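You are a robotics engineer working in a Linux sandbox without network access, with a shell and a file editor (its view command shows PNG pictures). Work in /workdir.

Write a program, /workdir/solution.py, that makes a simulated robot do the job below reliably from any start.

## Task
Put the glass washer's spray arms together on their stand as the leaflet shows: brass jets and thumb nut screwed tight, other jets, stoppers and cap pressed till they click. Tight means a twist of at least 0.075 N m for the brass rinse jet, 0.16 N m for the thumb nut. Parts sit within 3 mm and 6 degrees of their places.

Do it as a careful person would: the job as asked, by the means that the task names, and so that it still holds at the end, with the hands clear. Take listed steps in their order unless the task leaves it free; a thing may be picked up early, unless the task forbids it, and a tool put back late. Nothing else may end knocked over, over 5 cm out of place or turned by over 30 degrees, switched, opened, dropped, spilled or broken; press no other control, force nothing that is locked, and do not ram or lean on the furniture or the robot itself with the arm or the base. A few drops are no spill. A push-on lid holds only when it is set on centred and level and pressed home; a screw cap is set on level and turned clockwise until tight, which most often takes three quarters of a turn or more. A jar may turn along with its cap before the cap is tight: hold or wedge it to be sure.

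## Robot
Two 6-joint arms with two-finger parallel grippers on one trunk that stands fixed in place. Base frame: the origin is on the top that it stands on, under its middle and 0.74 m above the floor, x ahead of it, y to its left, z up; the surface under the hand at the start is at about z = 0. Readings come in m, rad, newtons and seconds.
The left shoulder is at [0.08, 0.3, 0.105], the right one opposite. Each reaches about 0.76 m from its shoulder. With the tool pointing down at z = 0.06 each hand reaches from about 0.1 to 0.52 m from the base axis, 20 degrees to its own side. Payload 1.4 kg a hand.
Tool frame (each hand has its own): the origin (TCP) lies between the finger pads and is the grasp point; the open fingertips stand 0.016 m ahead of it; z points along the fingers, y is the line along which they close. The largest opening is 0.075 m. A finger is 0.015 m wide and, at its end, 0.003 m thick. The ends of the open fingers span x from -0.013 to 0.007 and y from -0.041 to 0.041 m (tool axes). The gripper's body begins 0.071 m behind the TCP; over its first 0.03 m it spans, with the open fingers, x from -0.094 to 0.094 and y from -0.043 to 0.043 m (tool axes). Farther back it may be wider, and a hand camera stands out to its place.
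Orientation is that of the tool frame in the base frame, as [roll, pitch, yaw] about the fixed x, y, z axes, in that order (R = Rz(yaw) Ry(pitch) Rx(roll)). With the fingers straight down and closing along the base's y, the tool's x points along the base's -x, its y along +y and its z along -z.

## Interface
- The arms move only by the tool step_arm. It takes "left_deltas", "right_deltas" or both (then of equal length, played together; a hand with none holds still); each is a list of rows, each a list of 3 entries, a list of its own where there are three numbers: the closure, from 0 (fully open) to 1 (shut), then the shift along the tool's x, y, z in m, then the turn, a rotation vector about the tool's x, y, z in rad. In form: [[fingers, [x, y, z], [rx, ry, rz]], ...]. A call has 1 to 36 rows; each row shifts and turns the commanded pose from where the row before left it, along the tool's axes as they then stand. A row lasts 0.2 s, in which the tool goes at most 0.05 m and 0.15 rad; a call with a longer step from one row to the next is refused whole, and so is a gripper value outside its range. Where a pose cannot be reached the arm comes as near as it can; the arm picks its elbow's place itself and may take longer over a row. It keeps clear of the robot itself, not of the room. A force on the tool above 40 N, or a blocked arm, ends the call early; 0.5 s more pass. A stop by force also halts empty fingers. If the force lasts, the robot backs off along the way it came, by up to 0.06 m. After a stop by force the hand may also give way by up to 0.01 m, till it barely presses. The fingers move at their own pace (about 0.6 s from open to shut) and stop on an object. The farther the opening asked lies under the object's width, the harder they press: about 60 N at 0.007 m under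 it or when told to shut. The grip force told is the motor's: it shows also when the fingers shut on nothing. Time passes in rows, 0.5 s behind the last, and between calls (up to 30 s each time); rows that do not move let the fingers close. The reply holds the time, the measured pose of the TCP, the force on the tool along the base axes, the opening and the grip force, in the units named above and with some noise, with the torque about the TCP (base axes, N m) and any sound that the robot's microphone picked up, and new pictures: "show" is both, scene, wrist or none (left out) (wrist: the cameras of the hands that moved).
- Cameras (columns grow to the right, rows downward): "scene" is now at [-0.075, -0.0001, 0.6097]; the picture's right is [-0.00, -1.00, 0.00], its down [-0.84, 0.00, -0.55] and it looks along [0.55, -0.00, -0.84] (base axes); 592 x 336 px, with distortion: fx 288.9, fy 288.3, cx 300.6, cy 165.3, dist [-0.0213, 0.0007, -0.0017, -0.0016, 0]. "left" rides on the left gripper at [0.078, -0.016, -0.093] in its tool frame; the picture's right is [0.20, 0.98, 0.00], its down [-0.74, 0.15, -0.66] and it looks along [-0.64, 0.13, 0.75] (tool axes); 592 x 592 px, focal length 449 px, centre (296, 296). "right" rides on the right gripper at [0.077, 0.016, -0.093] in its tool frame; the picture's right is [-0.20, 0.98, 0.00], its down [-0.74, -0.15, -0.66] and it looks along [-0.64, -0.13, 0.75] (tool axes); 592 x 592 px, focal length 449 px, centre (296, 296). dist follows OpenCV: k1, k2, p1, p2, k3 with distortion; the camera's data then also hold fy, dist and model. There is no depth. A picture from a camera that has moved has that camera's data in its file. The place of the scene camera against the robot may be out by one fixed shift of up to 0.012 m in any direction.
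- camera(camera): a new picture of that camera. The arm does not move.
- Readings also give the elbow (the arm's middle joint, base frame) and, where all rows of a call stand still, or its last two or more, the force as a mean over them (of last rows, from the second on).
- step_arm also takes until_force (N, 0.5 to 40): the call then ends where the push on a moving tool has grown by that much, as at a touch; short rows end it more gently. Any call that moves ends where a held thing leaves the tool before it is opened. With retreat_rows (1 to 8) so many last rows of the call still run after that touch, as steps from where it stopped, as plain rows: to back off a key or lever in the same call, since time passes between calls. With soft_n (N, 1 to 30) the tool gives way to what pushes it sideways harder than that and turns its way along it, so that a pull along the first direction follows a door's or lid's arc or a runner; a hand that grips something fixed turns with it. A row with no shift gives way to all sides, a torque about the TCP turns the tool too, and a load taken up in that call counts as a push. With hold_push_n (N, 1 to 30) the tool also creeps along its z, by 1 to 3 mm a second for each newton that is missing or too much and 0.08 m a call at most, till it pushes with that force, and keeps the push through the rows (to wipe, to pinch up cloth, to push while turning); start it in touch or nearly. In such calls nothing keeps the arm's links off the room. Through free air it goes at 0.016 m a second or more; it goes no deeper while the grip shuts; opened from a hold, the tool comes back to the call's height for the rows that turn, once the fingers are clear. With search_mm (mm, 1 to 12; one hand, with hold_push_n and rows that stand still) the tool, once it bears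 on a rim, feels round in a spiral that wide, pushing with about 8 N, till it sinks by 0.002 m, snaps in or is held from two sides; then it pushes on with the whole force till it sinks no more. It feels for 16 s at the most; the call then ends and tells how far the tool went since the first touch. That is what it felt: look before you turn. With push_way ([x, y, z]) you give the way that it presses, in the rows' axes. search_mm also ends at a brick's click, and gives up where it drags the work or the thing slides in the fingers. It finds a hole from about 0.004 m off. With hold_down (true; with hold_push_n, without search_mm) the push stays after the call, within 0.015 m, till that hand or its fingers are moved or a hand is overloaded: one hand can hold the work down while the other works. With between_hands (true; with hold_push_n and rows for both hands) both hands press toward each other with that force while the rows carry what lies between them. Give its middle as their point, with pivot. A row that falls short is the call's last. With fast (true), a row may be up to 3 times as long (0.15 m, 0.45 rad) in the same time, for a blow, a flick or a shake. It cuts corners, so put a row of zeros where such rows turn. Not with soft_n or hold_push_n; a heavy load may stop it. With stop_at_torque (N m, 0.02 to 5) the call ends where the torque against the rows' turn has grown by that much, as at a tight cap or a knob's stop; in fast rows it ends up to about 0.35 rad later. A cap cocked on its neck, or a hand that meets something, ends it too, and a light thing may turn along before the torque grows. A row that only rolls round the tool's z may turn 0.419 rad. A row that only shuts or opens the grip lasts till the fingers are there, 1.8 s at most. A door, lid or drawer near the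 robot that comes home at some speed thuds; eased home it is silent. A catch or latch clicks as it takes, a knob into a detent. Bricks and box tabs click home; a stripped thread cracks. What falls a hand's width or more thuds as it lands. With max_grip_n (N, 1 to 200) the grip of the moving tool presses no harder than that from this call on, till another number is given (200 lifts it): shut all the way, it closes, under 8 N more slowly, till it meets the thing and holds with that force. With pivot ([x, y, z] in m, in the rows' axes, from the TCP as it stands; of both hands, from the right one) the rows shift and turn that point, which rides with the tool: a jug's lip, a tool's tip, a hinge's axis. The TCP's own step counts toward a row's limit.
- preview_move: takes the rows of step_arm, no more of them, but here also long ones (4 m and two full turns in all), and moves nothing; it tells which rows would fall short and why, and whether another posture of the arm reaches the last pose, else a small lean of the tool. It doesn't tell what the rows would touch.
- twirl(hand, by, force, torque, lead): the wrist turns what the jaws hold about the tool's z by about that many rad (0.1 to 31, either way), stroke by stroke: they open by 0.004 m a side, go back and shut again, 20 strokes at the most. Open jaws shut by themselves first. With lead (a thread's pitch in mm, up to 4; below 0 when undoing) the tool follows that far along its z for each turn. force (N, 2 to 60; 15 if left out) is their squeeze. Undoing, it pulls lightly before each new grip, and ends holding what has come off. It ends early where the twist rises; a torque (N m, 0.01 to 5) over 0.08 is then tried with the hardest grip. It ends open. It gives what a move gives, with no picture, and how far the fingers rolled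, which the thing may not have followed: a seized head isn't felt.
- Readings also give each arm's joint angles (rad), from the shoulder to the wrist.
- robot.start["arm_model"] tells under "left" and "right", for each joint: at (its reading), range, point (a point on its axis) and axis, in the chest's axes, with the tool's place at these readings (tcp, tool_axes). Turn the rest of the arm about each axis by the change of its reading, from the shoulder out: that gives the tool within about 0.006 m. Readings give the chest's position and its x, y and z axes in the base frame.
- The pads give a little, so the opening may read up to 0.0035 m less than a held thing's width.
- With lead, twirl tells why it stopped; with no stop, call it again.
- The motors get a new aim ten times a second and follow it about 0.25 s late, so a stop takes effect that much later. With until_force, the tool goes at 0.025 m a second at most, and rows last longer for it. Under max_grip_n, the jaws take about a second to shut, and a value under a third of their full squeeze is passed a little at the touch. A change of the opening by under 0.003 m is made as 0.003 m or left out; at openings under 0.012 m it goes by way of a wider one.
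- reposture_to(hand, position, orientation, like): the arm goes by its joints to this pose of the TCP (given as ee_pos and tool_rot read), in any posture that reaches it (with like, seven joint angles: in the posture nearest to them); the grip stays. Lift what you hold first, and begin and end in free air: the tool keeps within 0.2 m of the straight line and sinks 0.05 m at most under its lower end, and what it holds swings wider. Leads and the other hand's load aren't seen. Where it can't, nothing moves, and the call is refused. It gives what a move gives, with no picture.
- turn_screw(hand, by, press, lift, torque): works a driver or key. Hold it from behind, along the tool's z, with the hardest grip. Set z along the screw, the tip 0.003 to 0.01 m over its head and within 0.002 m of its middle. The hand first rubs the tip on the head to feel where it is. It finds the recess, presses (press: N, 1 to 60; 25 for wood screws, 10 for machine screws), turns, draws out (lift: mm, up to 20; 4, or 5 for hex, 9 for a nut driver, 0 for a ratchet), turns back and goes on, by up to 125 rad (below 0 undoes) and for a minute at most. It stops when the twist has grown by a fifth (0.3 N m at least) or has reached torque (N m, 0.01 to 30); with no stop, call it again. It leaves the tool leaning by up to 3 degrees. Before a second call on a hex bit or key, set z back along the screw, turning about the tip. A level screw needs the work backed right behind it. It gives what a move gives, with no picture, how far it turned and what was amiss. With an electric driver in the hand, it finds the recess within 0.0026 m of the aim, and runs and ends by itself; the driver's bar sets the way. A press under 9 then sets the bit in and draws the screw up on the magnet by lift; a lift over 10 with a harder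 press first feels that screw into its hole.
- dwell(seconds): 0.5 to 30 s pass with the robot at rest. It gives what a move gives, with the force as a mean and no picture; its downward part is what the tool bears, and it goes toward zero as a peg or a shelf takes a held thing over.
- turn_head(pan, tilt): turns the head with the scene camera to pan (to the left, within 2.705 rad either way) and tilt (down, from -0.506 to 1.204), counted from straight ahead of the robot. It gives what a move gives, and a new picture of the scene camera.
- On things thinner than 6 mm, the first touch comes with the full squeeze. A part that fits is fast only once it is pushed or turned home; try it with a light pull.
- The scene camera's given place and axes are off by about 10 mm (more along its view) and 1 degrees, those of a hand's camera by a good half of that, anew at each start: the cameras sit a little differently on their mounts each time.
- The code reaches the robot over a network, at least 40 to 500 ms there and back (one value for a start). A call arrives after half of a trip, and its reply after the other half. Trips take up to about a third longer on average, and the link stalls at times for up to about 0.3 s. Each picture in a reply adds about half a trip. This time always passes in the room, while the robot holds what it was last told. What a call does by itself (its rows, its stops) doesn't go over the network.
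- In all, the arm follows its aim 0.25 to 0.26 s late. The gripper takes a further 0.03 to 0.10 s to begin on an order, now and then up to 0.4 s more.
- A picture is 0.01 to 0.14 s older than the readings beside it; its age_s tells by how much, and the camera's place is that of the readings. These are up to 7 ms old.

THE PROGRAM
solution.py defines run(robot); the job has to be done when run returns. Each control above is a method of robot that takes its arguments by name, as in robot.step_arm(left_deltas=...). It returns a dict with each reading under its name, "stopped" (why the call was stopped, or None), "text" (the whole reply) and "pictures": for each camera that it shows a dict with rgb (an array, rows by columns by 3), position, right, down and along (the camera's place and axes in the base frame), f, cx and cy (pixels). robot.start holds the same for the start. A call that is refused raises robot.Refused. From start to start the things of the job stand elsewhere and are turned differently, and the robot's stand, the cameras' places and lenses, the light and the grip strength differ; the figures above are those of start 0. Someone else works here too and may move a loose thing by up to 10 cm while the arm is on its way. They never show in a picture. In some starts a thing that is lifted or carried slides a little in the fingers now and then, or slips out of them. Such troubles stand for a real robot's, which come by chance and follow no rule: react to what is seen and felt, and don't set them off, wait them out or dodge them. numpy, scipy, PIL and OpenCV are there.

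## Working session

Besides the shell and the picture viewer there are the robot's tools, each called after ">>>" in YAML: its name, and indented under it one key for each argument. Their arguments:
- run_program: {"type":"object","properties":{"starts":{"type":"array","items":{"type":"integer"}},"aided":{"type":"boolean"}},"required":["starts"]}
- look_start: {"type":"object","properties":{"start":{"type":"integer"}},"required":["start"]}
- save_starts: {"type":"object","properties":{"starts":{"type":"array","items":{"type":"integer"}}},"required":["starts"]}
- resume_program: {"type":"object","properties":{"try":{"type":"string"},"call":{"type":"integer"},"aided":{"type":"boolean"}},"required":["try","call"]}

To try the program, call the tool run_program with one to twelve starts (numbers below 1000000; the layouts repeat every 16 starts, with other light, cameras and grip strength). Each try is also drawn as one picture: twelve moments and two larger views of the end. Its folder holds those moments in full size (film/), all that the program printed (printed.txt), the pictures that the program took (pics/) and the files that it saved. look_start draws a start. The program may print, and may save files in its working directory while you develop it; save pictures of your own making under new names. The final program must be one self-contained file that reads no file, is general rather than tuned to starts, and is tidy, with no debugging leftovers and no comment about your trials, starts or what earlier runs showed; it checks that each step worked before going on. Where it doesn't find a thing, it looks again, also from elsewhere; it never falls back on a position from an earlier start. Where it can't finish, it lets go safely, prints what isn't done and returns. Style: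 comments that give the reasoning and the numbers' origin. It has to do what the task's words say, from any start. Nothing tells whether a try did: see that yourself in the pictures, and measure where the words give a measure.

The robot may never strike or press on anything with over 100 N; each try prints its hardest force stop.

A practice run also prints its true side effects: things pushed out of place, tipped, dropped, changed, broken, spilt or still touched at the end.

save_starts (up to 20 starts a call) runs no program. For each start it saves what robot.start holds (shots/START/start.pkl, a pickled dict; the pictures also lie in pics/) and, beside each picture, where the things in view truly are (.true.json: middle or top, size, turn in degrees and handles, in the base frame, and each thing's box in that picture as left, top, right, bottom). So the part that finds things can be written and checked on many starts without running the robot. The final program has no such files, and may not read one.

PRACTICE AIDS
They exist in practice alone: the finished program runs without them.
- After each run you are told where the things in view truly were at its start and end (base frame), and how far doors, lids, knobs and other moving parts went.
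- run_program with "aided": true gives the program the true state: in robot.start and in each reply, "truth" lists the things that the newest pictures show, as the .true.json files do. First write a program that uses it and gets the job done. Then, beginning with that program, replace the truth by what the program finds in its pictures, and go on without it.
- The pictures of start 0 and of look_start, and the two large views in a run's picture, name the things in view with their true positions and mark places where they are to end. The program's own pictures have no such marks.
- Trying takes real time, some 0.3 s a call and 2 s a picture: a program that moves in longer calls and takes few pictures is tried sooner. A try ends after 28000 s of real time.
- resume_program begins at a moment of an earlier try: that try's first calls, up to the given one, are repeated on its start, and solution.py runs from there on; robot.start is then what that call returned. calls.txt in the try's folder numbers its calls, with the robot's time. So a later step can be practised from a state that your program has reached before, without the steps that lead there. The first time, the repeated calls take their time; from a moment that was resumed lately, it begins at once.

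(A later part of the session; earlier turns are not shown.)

>>> run_program:
  starts: [0]

```text
start 0: the program ran to its end; ended at 22 s after 12 calls; force stops 0; side effects: none; picture: runs/004_start0/film.png
truly, at the start (base frame, m): spray arm stand middle [0.325, -0.105, 0.074], turned -90.0 degrees; bearing ring middle [0.277, 0.379, 0.013], turned -76.0 degrees; bearing ring middle [0.333, 0.191, 0.013], turned 28.0 degrees; bearing ring middle [0.369, 0.134, 0.013], turned 164.0 degrees; spacer sleeve middle [0.447, 0.262, 0.019], turned -85.0 degrees; wash arm middle [0.325, 0.335, 0.032], turned 0.0 degrees; rinse arm middle [0.268, 0.22, 0.021], turned 103.0 degrees; drive jet middle [0.314, -0.539, 0.009], turned 84.0 degrees; wash jet middle [0.423, -0.502, 0.017], turned 110.0 degrees; wash jet middle [0.459, -0.37, 0.017], turned -27.0 degrees; wash jet middle [0.253, -0.375, 0.017], turned 70.0 degrees; wash jet middle [0.267, -0.321, 0.017], turned 116.0 degrees; drive jet middle [0.272, -0.451, 0.017], turned -96.0 degrees; end stopper middle [0.364, -0.47, 0.019], turned -178.0 degrees; end stopper middle [0.428, -0.424, 0.019], turned 156.0 degrees; brass rinse jet middle [0.269, -0.41, 0.017], turned -9.0 degrees
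truly, at the end (base frame, m): spray arm stand middle [0.329, -0.12, 0.074], turned -97.0 degrees; bearing ring middle [0.277, 0.379, 0.013], turned -76.0 degrees; bearing ring middle [0.333, 0.191, 0.013], turned 28.0 degrees; bearing ring middle [0.369, 0.134, 0.013], turned 164.0 degrees; spacer sleeve middle [0.447, 0.262, 0.019], turned -85.0 degrees; wash arm middle [0.325, 0.335, 0.032], turned 0.0 degrees; rinse arm middle [0.268, 0.22, 0.021], turned 103.0 degrees; drive jet middle [0.314, -0.539, 0.009], turned 84.0 degrees; wash jet middle [0.423, -0.502, 0.017], turned 110.0 degrees; wash jet middle [0.459, -0.37, 0.017], turned -27.0 degrees; wash jet middle [0.253, -0.375, 0.017], turned 70.0 degrees; wash jet middle [0.267, -0.321, 0.017], turned 116.0 degrees; drive jet middle [0.272, -0.451, 0.017], turned -96.0 degrees; end stopper middle [0.364, -0.47, 0.019], turned -178.0 degrees; end stopper middle [0.428, -0.424, 0.019], turned 156.0 degrees; brass rinse jet middle [0.269, -0.41, 0.017], turned -9.0 degrees
in, Aug  5 2026, 12:25:43) [GCC 15.3.0]
['Refused', '_answer', '_n', 'start']
right [ 0.3  -0.45  0.25] err [ -69.3 -114.3  -88.4] [ 0.38  0.92 -0.09] None [0.4, -0.9, -0.6] [-0.887, 0.291, 0.0, 1.347, 1.518, 1.578, -0.885]
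right [ 0.38 -0.15  0.27] err [ -66.6 -110.1  -81.6] [0.1  1.04 0.16] None [2.5, -0.2, 1.7] [0.148, -0.328, 0.0, 1.88, 1.086, 1.553, -0.023]
time: 4.1
left_ee_pos: [0.3978, 0.2945, 0.111]
left_tool_rot: [-3.131, -0.012, -3.138]
left_wrist_force: [0.6, 0.0, 0.4]
left_mean force: [0.07, 0.11, 0.18]
left_torque: [0.0, 0.02, 0.0]
left_width: 0.0749
left_grip_force: 0.1
left_joint angles: [0.01, 0.44, 0.0, 1.344, 1.37, 1.56, 0.012]
left_elbow: [0.192, 0.2989, 0.3438]
right_ee_pos: [0.3134, -0.2601, 0.1884]
right_tool_rot: [3.136, 0.506, -2.967]
right_wrist_force: [2.5, -0.2, 1.7]
right_mean force: [2.15, 0.34, 2.53]
right_torque: [0.01, 0.06, 0.04]
right_width: 0.0749
right_grip_force: 0.1
right_joint angles: [0.148, -0.328, 0.0, 1.88, 1.086, 1.553, -0.023]
right_elbow: [-0.0041, -0.31, 0.3549]
right joints allow a turn about the tool's z of: [2.269, -2.094]
chest position: [-0.0, 0.0002, 0.1049]
chest axes: [[1.0, 0.0, 0.0], [0.0, 1.0, 0.0], [0.0, 0.0, 1.0]]
head pan, tilt: [-0.002, 0.991]
right [ 0.49 -0.25  0.26] err [ -76.4 -111.   -86.4] [-0.41  1.41 -1.19] None [-4.0, 2.1, -2.9] [-0.216, 0.035, 0.0, 1.637, 0.965, 1.389, -0.325]
right [ 0.49 -0.16  0.26] err [ -68.6 -110.5  -88.5] [0.2  1.29 0.15] None [3.2, -0.7, 1.9] [0.063, 0.03, 0.0, 1.656, 0.922, 1.508, -0.094]
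right [ 0.49 -0.07  0.26] err [ -71.3 -111.8  -86.6] [0.2  0.41 0.06] None [-3.5, -1.6, -2.1] [0.337, 0.075, 0.0, 1.606, 0.915, 1.651, 0.14]
right [0.49 0.02 0.26] err [ -67.9 -112.6  -85.1] [0.57 0.01 0.13] None [-3.1, -3.6, -2.5] [0.562, 0.239, 0.0, 1.405, 0.967, 1.763, 0.335]
right [0.47 0.02 0.2 ] err [ -64.7 -116.9  -79.5] [-0.53 -0.19 -0.65] None [2.2, 1.1, 1.6] [0.565, 0.274, 0.0, 1.541, 0.923, 1.745, 0.363]
right [ 0.47 -0.07  0.2 ] err [-67.1 -76.8 -89.6] [5.62 1.57 2.33] None [3.8, 9.9, -1.8] [0.389, 0.155, 0.0, 1.733, 0.813, 1.552, 0.199]
right [ 0.47 -0.16  0.2 ] err [ -61.6 -111.7  -87.2] [ 0.06  0.15 -1.05] None [3.5, 0.0, 0.7] [0.073, 0.065, 0.0, 1.822, 0.822, 1.534, -0.075]
right [ 0.47 -0.25  0.2 ] err [ -69.4 -110.9  -88.2] [-0.36  0.37 -1.1 ] None [-1.0, 0.2, -1.9] [-0.204, 0.066, 0.0, 1.82, 0.848, 1.429, -0.33]
right [ 0.35 -0.35  0.25] err [ -68.2 -105.7  -84.8] [ 0.2  -0.23 -1.01] None [-3.9, 1.8, -3.0] [-0.534, 0.148, 0.0, 1.504, 1.487, 1.566, -0.518]
```

```bash
cd /workdir; ls runs/004_start0 runs/004_start0/pics runs/004_start0/film; cut -c1-300 runs/004_start0/calls.txt; python3 -c "
import cv2,glob,numpy as np
fs=sorted(glob.glob('runs/004_start0/pics/*right.png'))[1:]
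ims=[cv2.rotate(cv2.imread(f),cv2.ROTATE_180) for f in fs]
cv2.imwrite('tmp/m1.png',np.vstack([np.hstack(ims[i*3:i*3+3]) for i in range(3)]))
"
```

```text
runs/004_start0:
calls.txt
film
film.png
pics
printed.txt
solution.py

runs/004_start0/film:
00_0s.png
01_0s.png
02_6s.png
03_6s.png
04_11s.png
05_11s.png
06_17s.png
07_17s.png
08_22s.png
09_22s.png
10_22s.png
11_22s.png

runs/004_start0/pics:
000_left.json
000_left.png
000_right.json
000_right.png
000_scene.json
000_scene.png
002_right.json
002_right.png
003_right.json
003_right.png
005_right.json
005_right.png
006_right.json
006_right.png
007_right.json
007_right.png
009_right.json
009_right.png
010_right.json
010_right.png
011_right.json
011_right.png
013_right.json
013_right.png
014_right.json
014_right.png
015_scene.json
015_scene.png
1 1.4 s step_arm
2 4.1 s step_arm
3 6.1 s step_arm
4 7.9 s step_arm
5 9.7 s step_arm
6 11.5 s step_arm
7 13.1 s step_arm
8 14.9 s step_arm
9 16.7 s step_arm
10 18.4 s step_arm
11 20.6 s step_arm
12 22.0 s turn_head
```

View /workdir/tmp/m1.png

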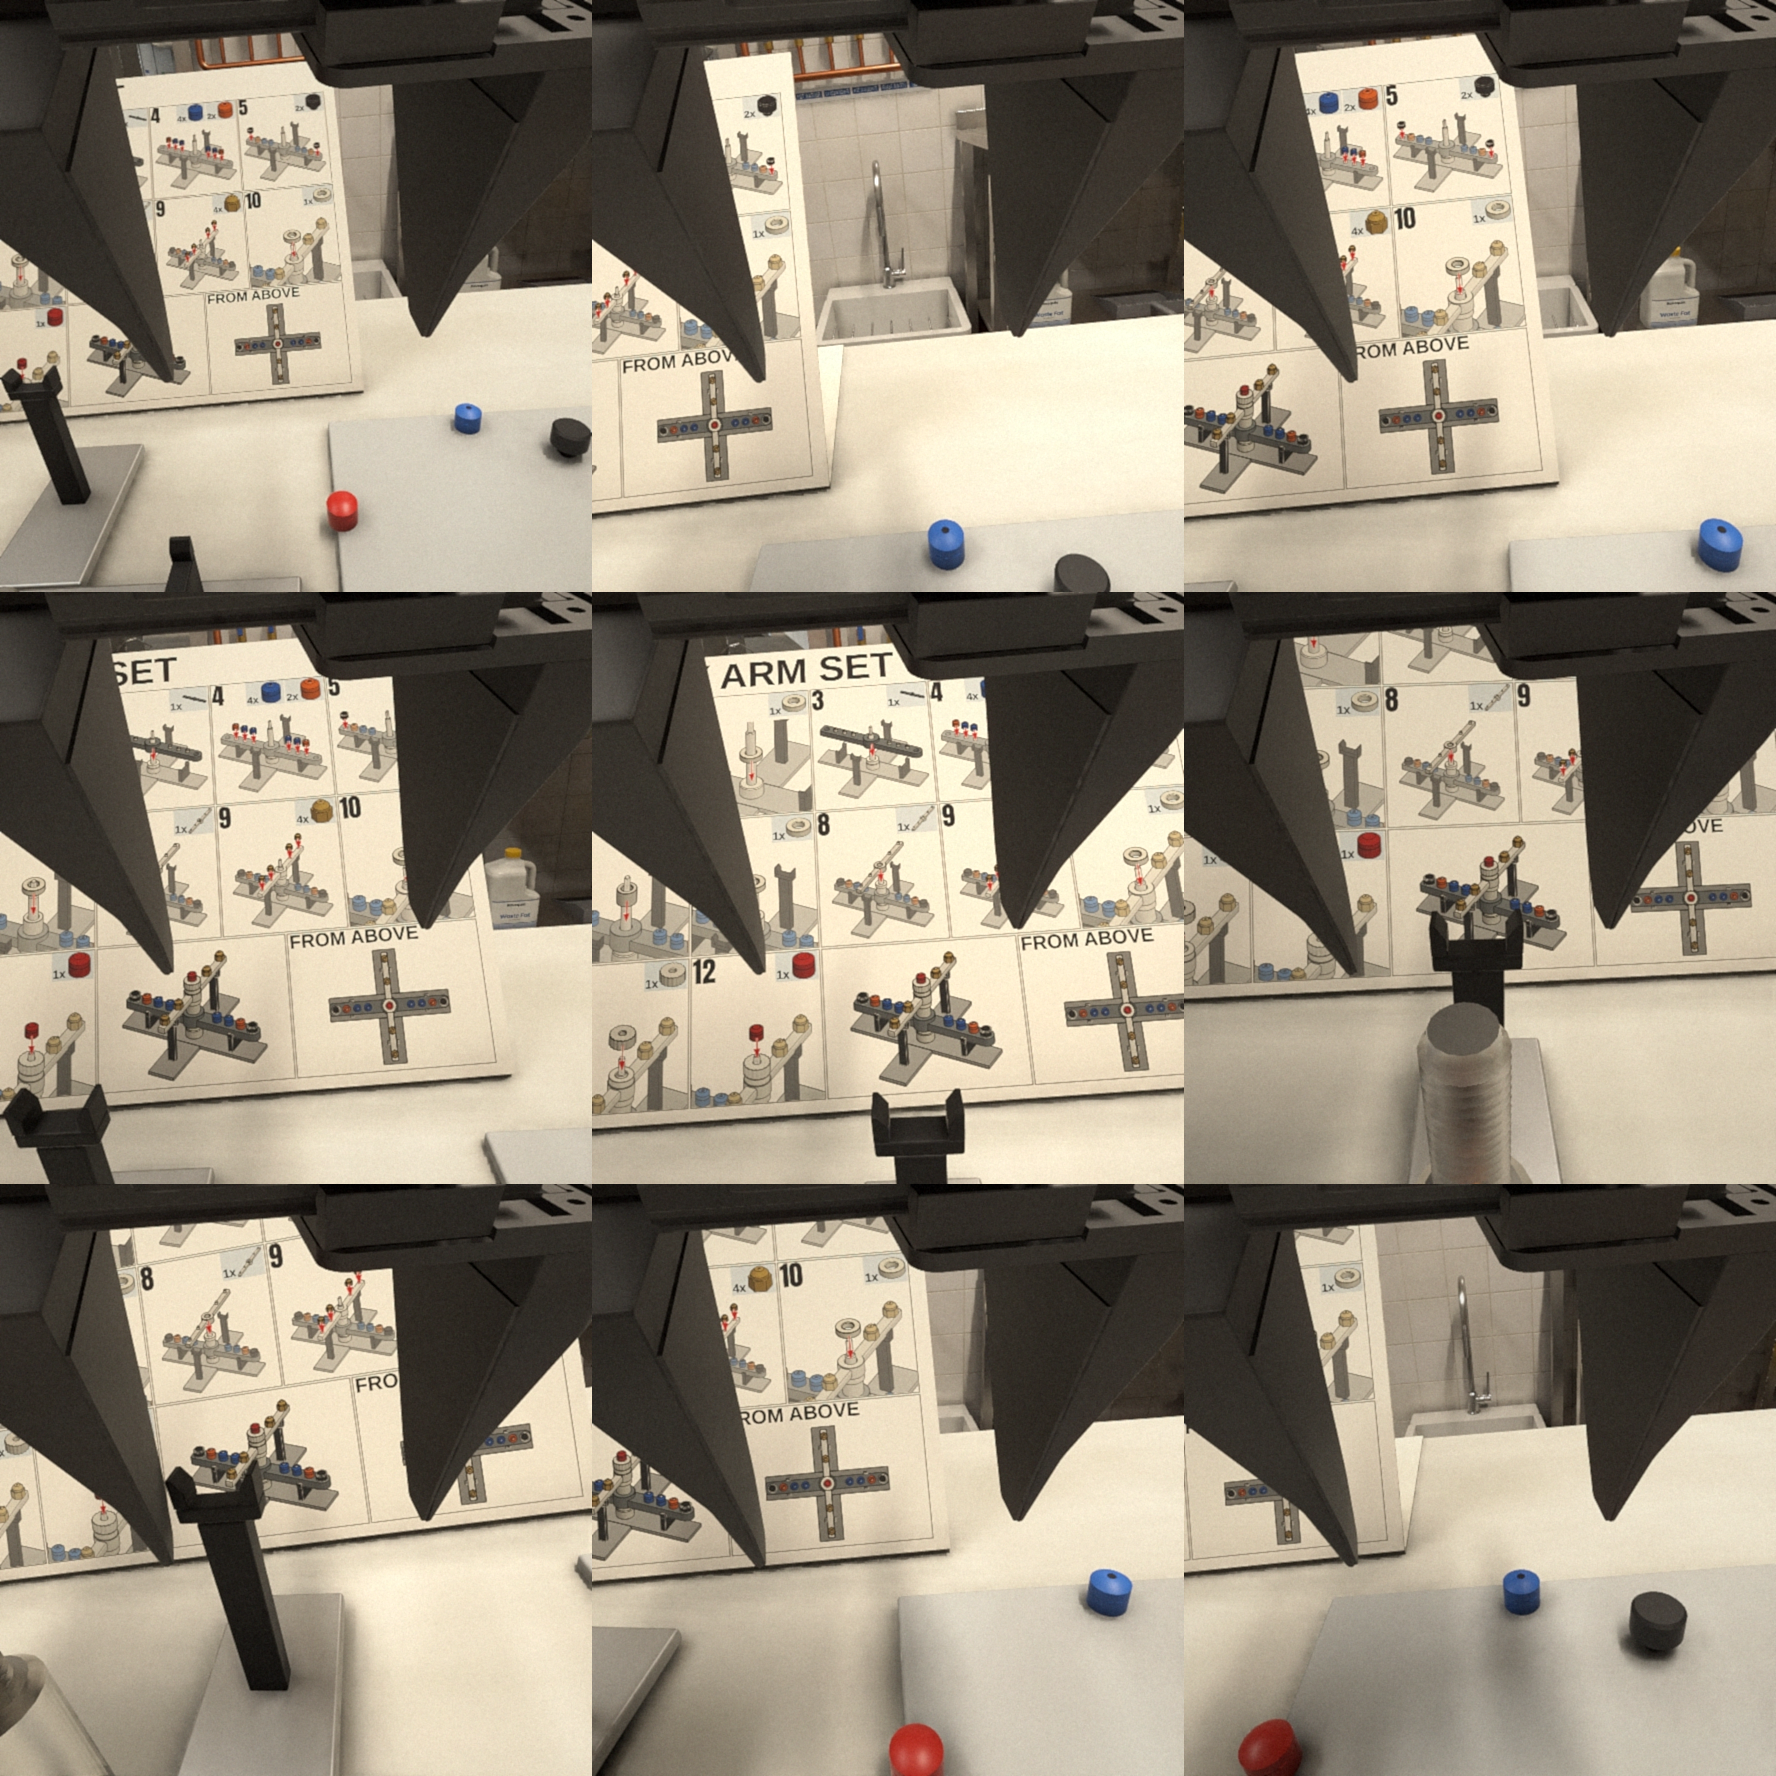

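```bash
cd /workdir; python3 -c "
import cv2,glob,numpy as np
a=cv2.rotate(cv2.imread('runs/004_start0/pics/007_right.png'),cv2.ROTATE_180)
b=cv2.rotate(cv2.imread('runs/004_start0/pics/013_right.png'),cv2.ROTATE_180)
c=cv2.rotate(cv2.imread('runs/004_start0/pics/005_right.png'),cv2.ROTATE_180)
cv2.imwrite('tmp/m1.png',np.hstack([cv2.resize(a[340:510,240:440],None,fx=4,fy=4,interpolation=cv2.INTER_CUBIC),cv2.resize(c[330:500,160:360],None,fx=4,fy=4,interpolation=cv2.INTER_CUBIC)]))
print(cv2.imread('runs/004_start0/film/04_11s.png').shape,cv2.imread('runs/004_start0/film.png').shape)
"
```

```text
(400, 640, 3) (1000, 1280, 3)
```

View /workdir/tmp/m1.png

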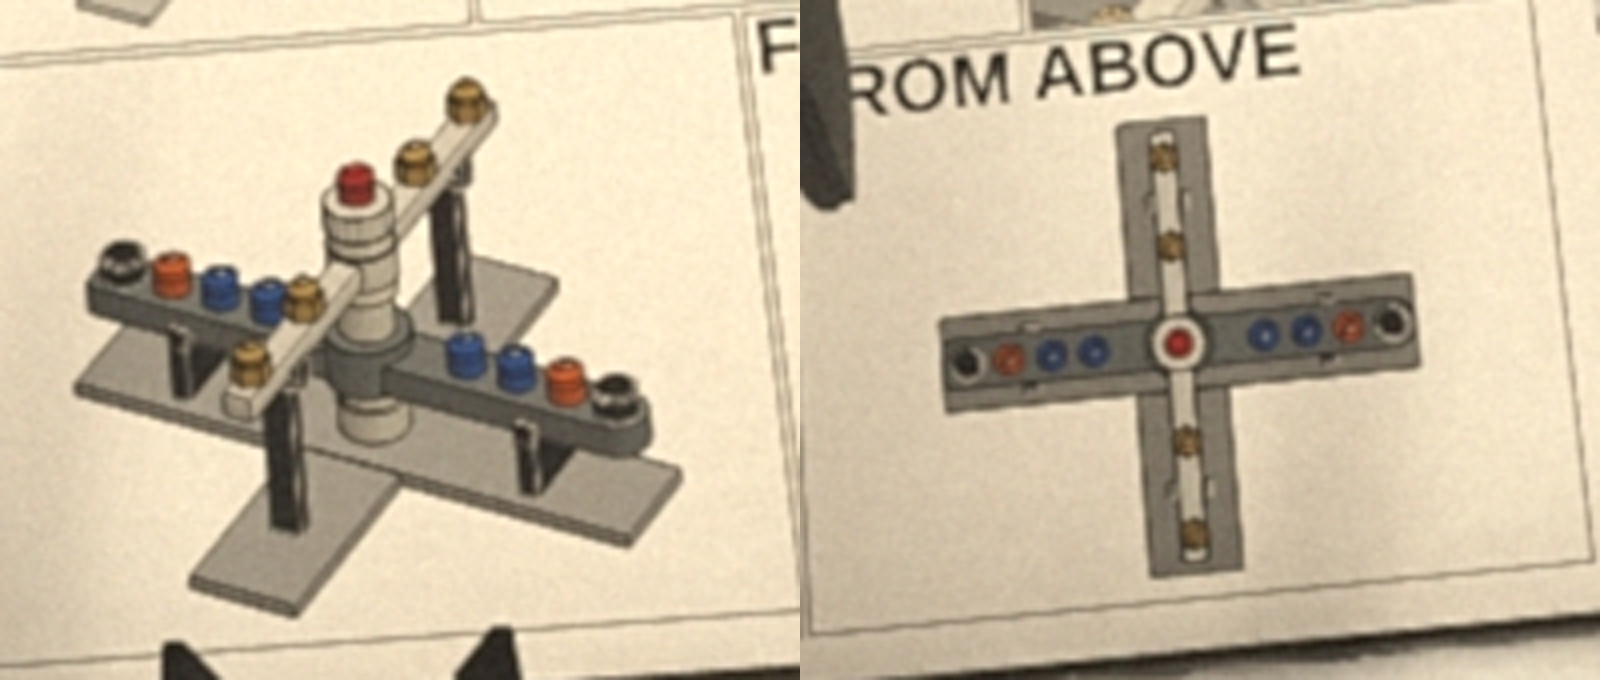

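View /workdir/runs/004_start0/film.png

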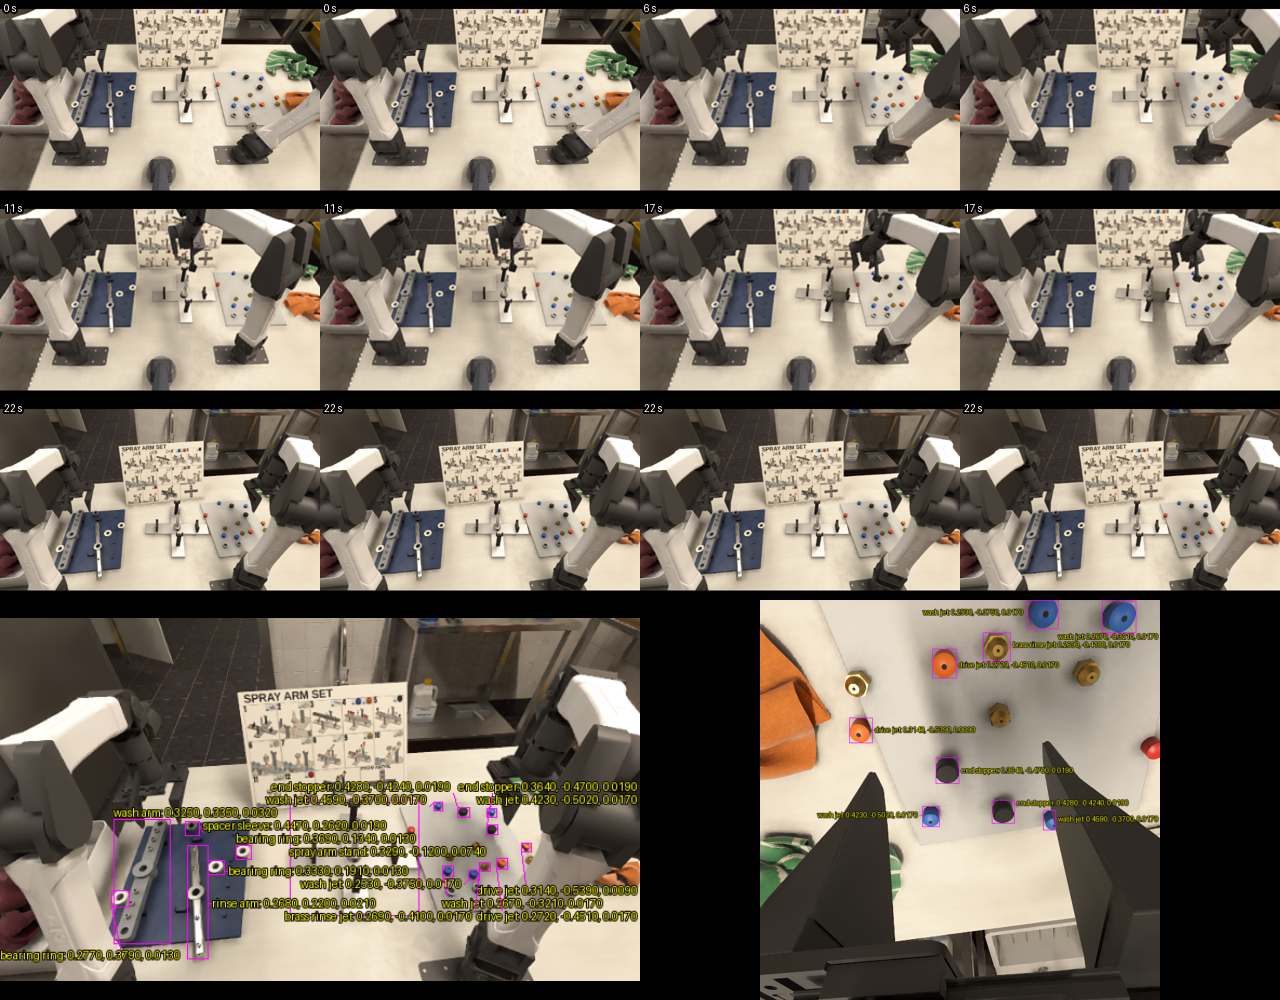

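```bash
cd /workdir; mkdir -p dev; cat > dev/base.py <<'E'
import numpy as np, pickle, sys, os
from scipy.spatial.transform import Rotation as Rot
np.set_printoptions(suppress=True,linewidth=200,precision=4)
J6=[0,1,3,4,5,6]
DOWN=np.diag([-1.,1,-1])
def rotv(v): return Rot.from_rotvec(v).as_matrix()
def logr(R): return Rot.from_matrix(R).as_rotvec()
def T(R,p):
    M=np.eye(4);M[:3,:3]=R;M[:3,3]=p;return M
def pose(r,h): return T(Rot.from_euler('xyz',r[h+'_tool_rot']).as_matrix(),r[h+'_ee_pos'])
def ori(yaw,pitch=0,roll=0):
    return rotv([0,0,np.radians(yaw)])@rotv([0,-np.radians(pitch),0])@DOWN@rotv([0,0,np.radians(roll)])
class Kin:
    def __init__(s,start,h):
        m=start['arm_model'][h];c=np.array(start['chest position'])
        s.at=np.array(m['at'])[J6];s.rng=np.array(m['range'])[J6]
        s.pt=np.array(m['point'])[J6]+c;a=np.array(m['axis'])[J6];s.ax=a/np.linalg.norm(a,axis=1)[:,None]
        s.T0=T(Rot.from_matrix(np.array(m['tool_axes']).T).as_matrix(),np.array(m['tcp'])+c)
    def fk(s,q,jac=False):
        M=np.eye(4);A=[];P=[]
        for i in range(6):
            A.append(M[:3,:3]@s.ax[i]);P.append(M[:3,:3]@s.pt[i]+M[:3,3])
            R=rotv(s.ax[i]*(q[i]-s.at[i]));M=M@T(R,s.pt[i]-R@s.pt[i])
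        M=M@s.T0
        if not jac: return M
        A=np.array(A);P=np.array(P)
        return M,np.vstack([np.cross(A,M[:3,3]-P).T,A.T])
    def ik(s,M,q=None):
        if q is None:
            b=M[:3,3]-s.pt[0];q=np.array([np.arctan2(b[1],b[0])*s.ax[0][2],.3,1.5,1.2,1.57,0])
        q=np.array(q,float)
        for _ in range(60):
            C,J=s.fk(q,True)
            e=np.r_[M[:3,3]-C[:3,3],logr(M[:3,:3]@C[:3,:3].T)]
            if np.abs(e).max()<1e-7: return q
            d=np.linalg.solve(J.T@J+1e-6*np.eye(6),J.T@e);q+=d*min(1,.4/np.abs(d).max())
        return None
    def ok(s,q,m=0.0): return q is not None and bool(np.all(q>s.rng[:,0]+m) and np.all(q<s.rng[:,1]-m))
class Rec:
    def __init__(s,robot):
        s.robot=robot;s.log=[];s.start=robot.start;s.Refused=robot.Refused
    def __getattr__(s,n):
        def f(**k):
            r=getattr(s.robot,n)(**k);s.log.append((n,k,r));return r
        return f
    def save(s): pickle.dump((s.start,s.log),open('log.pkl','wb'))
class Arm:
    def __init__(s,robot,h):
        s.robot=robot;s.h=h;s.k=Kin(robot.start,h);s.r=robot.start;s.cmd=pose(s.r,h);s.g=0
    @property
    def q(s): return np.array(s.r[s.h+'_joint angles'])[J6]
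    @property
    def pose(s): return pose(s.r,s.h)
    def play(s,poses,still=0,**k):
        rows=[];C=s.cmd
        for M in poses:
            D=np.linalg.inv(C)@M;rows.append([s.g,D[:3,3].tolist(),logr(D[:3,:3]).tolist()]);C=M
        rows+=[[s.g,[0,0,0],[0,0,0]]]*still
        while rows:
            kk=dict(k)
            if len(rows)>36: kk.pop('show',None)
            s.r=s.robot.step_arm(**{s.h+'_deltas':rows[:36]},**kk);rows=rows[36:]
        s.cmd=C;s.r['cmd']=C;s.r['hand']=s.h
        return s.r
    def line(s,M,step=.03,rs=.1,**k):
        rv=logr(s.cmd[:3,:3].T@M[:3,:3]);d=M[:3,3]-s.cmd[:3,3]
        n=int(max(1,np.ceil(np.linalg.norm(d)/step),np.ceil(np.linalg.norm(rv)/rs)))
        return s.play([T(s.cmd[:3,:3]@rotv(rv*i/n),s.cmd[:3,3]+d*i/n) for i in range(1,n+1)],**k)
    def joint(s,M,**k):
        q0=s.k.ik(s.cmd,s.q);q1=s.k.ik(M)
        assert s.k.ok(q1,0.01),q1
        n=1
        while True:
            P=[s.k.fk(q0+(q1-q0)*i/n) for i in range(n+1)]
            if all(np.linalg.norm(a[:3,3]-b[:3,3])<.04 and np.linalg.norm(logr(a[:3,:3].T@b[:3,:3]))<.13 for a,b in zip(P,P[1:])): break
            n+=1
        return s.play(P[1:],**k)
    def err(s):
        M=s.pose;return np.r_[(M[:3,3]-s.cmd[:3,3])*1000,np.degrees(logr(M[:3,:3]@s.cmd[:3,:3].T))].round(2)
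E
cat > solution.py <<'E'
import sys; sys.path.insert(0,'/workdir/dev')
from base import *
def run(robot):
    robot=Rec(robot)
    try: go(robot)
    finally: robot.save()
def go(robot):
    a=Arm(robot,'right')
    a.joint(T(ori(0,0),[.3,-.45,.13]),still=3)
    print(robot.preview_move(right_deltas=[[0,[0,0,-0.2],[0,0,0]]])['text'])
    print(robot.preview_move(right_deltas=[[0,[0,0,0],[0,0,0]]])['text'])
    rng=np.random.default_rng(0)
    q0=a.k.ik(a.cmd)
    def rep(tag):
        qc=a.k.ik(a.cmd,a.q);qm=a.k.ik(a.pose,a.q)
        F=np.r_[a.r.get('right_mean force',a.r['right_wrist_force']),a.r['right_torque']]
        print(tag,'dq',((qc-qm)*1000).round(1),'tau',(a.k.fk(qm,True)[1].T@F).round(2),'q',((qm-q0)*1000).round(1))
    for j in range(6):
        for d in (0.01,0.02,0.03,0.06,0.05,0.04,0.03,0.02,0.0,-0.04,0):
            q=q0.copy();q[j]+=d
            a.play([a.k.fk(q)],still=2);rep(f'{j} {d:5.2f}')
    for i in range(3):
        a.r=robot.dwell(seconds=3);rep('dwell')
    for i in range(30):
        M=T(ori(rng.uniform(-60,60),rng.uniform(0,30)),[rng.uniform(.25,.4),rng.uniform(-.55,-.35),rng.uniform(.08,.14)])
        if not a.k.ok(a.k.ik(M),.05): continue
        a.joint(M,still=3);rep('rand')
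        print('   fk err',((a.k.fk(a.q)[:3,3]-a.pose[:3,3])*1000).round(1),a.err())
E
```

```text
(no output)
```

>>> run_program:
  starts: [0]

```text
start 0: the program ran to its end; ended at 171 s after 102 calls; force stops 0; side effects: none; picture: runs/005_start0/film.png
truly, at the start (base frame, m): spray arm stand middle [0.325, -0.105, 0.074], turned -90.0 degrees; bearing ring middle [0.277, 0.379, 0.013], turned -76.0 degrees; bearing ring middle [0.333, 0.191, 0.013], turned 28.0 degrees; bearing ring middle [0.369, 0.134, 0.013], turned 164.0 degrees; spacer sleeve middle [0.447, 0.262, 0.019], turned -85.0 degrees; wash arm middle [0.325, 0.335, 0.032], turned 0.0 degrees; rinse arm middle [0.268, 0.22, 0.021], turned 103.0 degrees; drive jet middle [0.314, -0.539, 0.009], turned 84.0 degrees; wash jet middle [0.423, -0.502, 0.017], turned 110.0 degrees; wash jet middle [0.459, -0.37, 0.017], turned -27.0 degrees; wash jet middle [0.253, -0.375, 0.017], turned 70.0 degrees; wash jet middle [0.267, -0.321, 0.017], turned 116.0 degrees; drive jet middle [0.272, -0.451, 0.017], turned -96.0 degrees; end stopper middle [0.364, -0.47, 0.019], turned -178.0 degrees; end stopper middle [0.428, -0.424, 0.019], turned 156.0 degrees; brass rinse jet middle [0.269, -0.41, 0.017], turned -9.0 degrees
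truly, at the end (base frame, m): spray arm stand middle [0.325, -0.105, 0.074], turned -90.0 degrees; bearing ring middle [0.277, 0.379, 0.013], turned -76.0 degrees; bearing ring middle [0.333, 0.191, 0.013], turned 28.0 degrees; bearing ring middle [0.369, 0.134, 0.013], turned 164.0 degrees; spacer sleeve middle [0.447, 0.262, 0.019], turned -85.0 degrees; wash arm middle [0.325, 0.335, 0.032], turned 0.0 degrees; rinse arm middle [0.268, 0.22, 0.021], turned 103.0 degrees; wash jet middle [0.423, -0.502, 0.017], turned 110.0 degrees; wash jet middle [0.459, -0.37, 0.017], turned -27.0 degrees; wash jet middle [0.253, -0.375, 0.017], turned 70.0 degrees; wash jet middle [0.267, -0.321, 0.017], turned 116.0 degrees; drive jet middle [0.272, -0.451, 0.017], turned -96.0 degrees; end stopper middle [0.364, -0.47, 0.019], turned -178.0 degrees; end stopper middle [0.428, -0.424, 0.019], turned 156.0 degrees; brass rinse jet middle [0.269, -0.41, 0.017], turned -9.0 degrees; brass rinse jet middle [0.303, -0.341, 0.017], turned -180.0 degrees
.04 0.2 ] q [-153.2  211.3 -269.9 -117.5 -324.  -610.4]
   fk err [-0.4 -0.3 -0.2] [-2.01  3.01  1.36 -0.79 -0.07 -0.43]
rand dq [  4.1  -0.7   2.2   8.6 -11.9 -13.1] tau [-0.24 -0.14 -0.62 -0.37  0.16 -0.09] q [-104.9 -477.4  413.4    4.9 -492.8 -970.3]
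   fk err [0.1 0.1 0. ] [ 0.29 -3.53  0.03 -0.66  0.17 -0.93]
rand dq [ -0.8  15.7 -21.2  10.5   9.9   6.8] tau [-0.06  0.55  1.29  0.84 -0.04  0.1 ] q [ 355.5  114.6 -152.    -3.7  -79.  -608.5]
   fk err [ 0.2  0.1 -0.2] [-2.09  2.11 -0.44  0.51 -0.38  0.46]
rand dq [-10.  -28.5  20.5 -14.9   6.1   9.7] tau [ 0.34 -0.32 -1.39 -1.04 -0.16 -0.05] q [ 299.8   71.4   48.2 -216.9  -24.8  323.2]
   fk err [0.2 0.1 0.1] [ 2.32  3.39 -3.47  0.53  1.23  1.16]
rand dq [ -4.1  13.8 -10.2  10.3 -13.6 -17.6] tau [-0.04  0.75  1.62  1.23  0.02  0.16] q [-135.5  311.4 -425.4  -77.5 -136.3 -190.2]
   fk err [-0.3  0.7 -0.1] [-0.35  0.2   2.88 -0.86 -0.19 -0.89]
rand dq [  5.9  14.9  -9.1   5.8   7.3 -12.3] tau [-0.54  0.72  1.61  1.24  0.04  0.17] q [-130.9  371.4 -511.6  118.8  -18.4 -352.2]
   fk err [ 0.6  0.3 -0.1] [-1.48  0.2   3.02 -0.03 -0.78 -1.03]
rand dq [ -1.5 -10.5  15.1 -16.5 -16.1   1.2] tau [-0.25 -0.22 -0.71 -0.39  0.29 -0.17] q [  12.5 -653.8  755.2 -523.6 -210.9   33.3]
   fk err [ 0.1 -0.4  0.2] [-1.21 -2.06  1.4  -0.46  0.99 -0.23]
rand dq [  8.   15.8 -22.7  12.7  12.3  14.1] tau [-0.25  0.71  1.32  0.75  0.11 -0.08] q [  89.1  103.8   -5.7 -328.8  -26.4  410.8]
   fk err [ 0.1  0.3 -0.1] [-3.01 -0.35 -0.43  0.33 -0.52  0.48]
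rand dq [ -4.7  -9.    8.  -14.3 -13.5 -10.1] tau [-0.02 -0.28 -1.   -0.61 -0.   -0.01] q [-327.8 -247.   415.  -602.2 -109.8  246.9]
   fk err [-0.3  0.  -0.4] [-1.18  0.79 -1.2   0.38  0.98 -0.58]
rand dq [  6.5  15.8 -15.9   5.5  -8.3  -5. ] tau [-0.02  0.52  1.5   0.94  0.04  0.13] q [  53.6  -22.   139.2 -363.1 -155.6  -95.5]
   fk err [0.1 0.7 0.3] [-4.06 -1.9   0.79 -0.47 -0.08 -0.76]
rand dq [  3.9 -25.6  16.4 -10.4   7.1   4.5] tau [-0.28 -0.25 -1.04 -0.69  0.15 -0.06] q [ 277.5 -316.   455.2 -548.   -16.4  461.3]
   fk err [-0.1  0.2 -0.1] [ 1.72 -0.52 -2.46  0.49  1.04  0.18]
rand dq [ -4.6  17.1 -21.3  13.3 -13.6  -9.6] tau [ 0.11  0.56  1.48  1.05 -0.02  0.17] q [-133.2  146.   -99.3 -290.  -192.9 -214. ]
   fk err [ 0.2 -0.2  0.2] [-2.04  1.21  0.61 -0.75  0.03 -0.44]
rand dq [  4.4  14.7 -13.6  10.7  13.3  -8. ] tau [-0.23  0.59  1.51  1.02 -0.1   0.22] q [  99.7  162.5 -217.1   35.4  -34.6 -746.5]
   fk err [ 0.  -0.1 -0.5] [-0.91  1.22  1.01  0.46 -0.9  -0.7 ]
```

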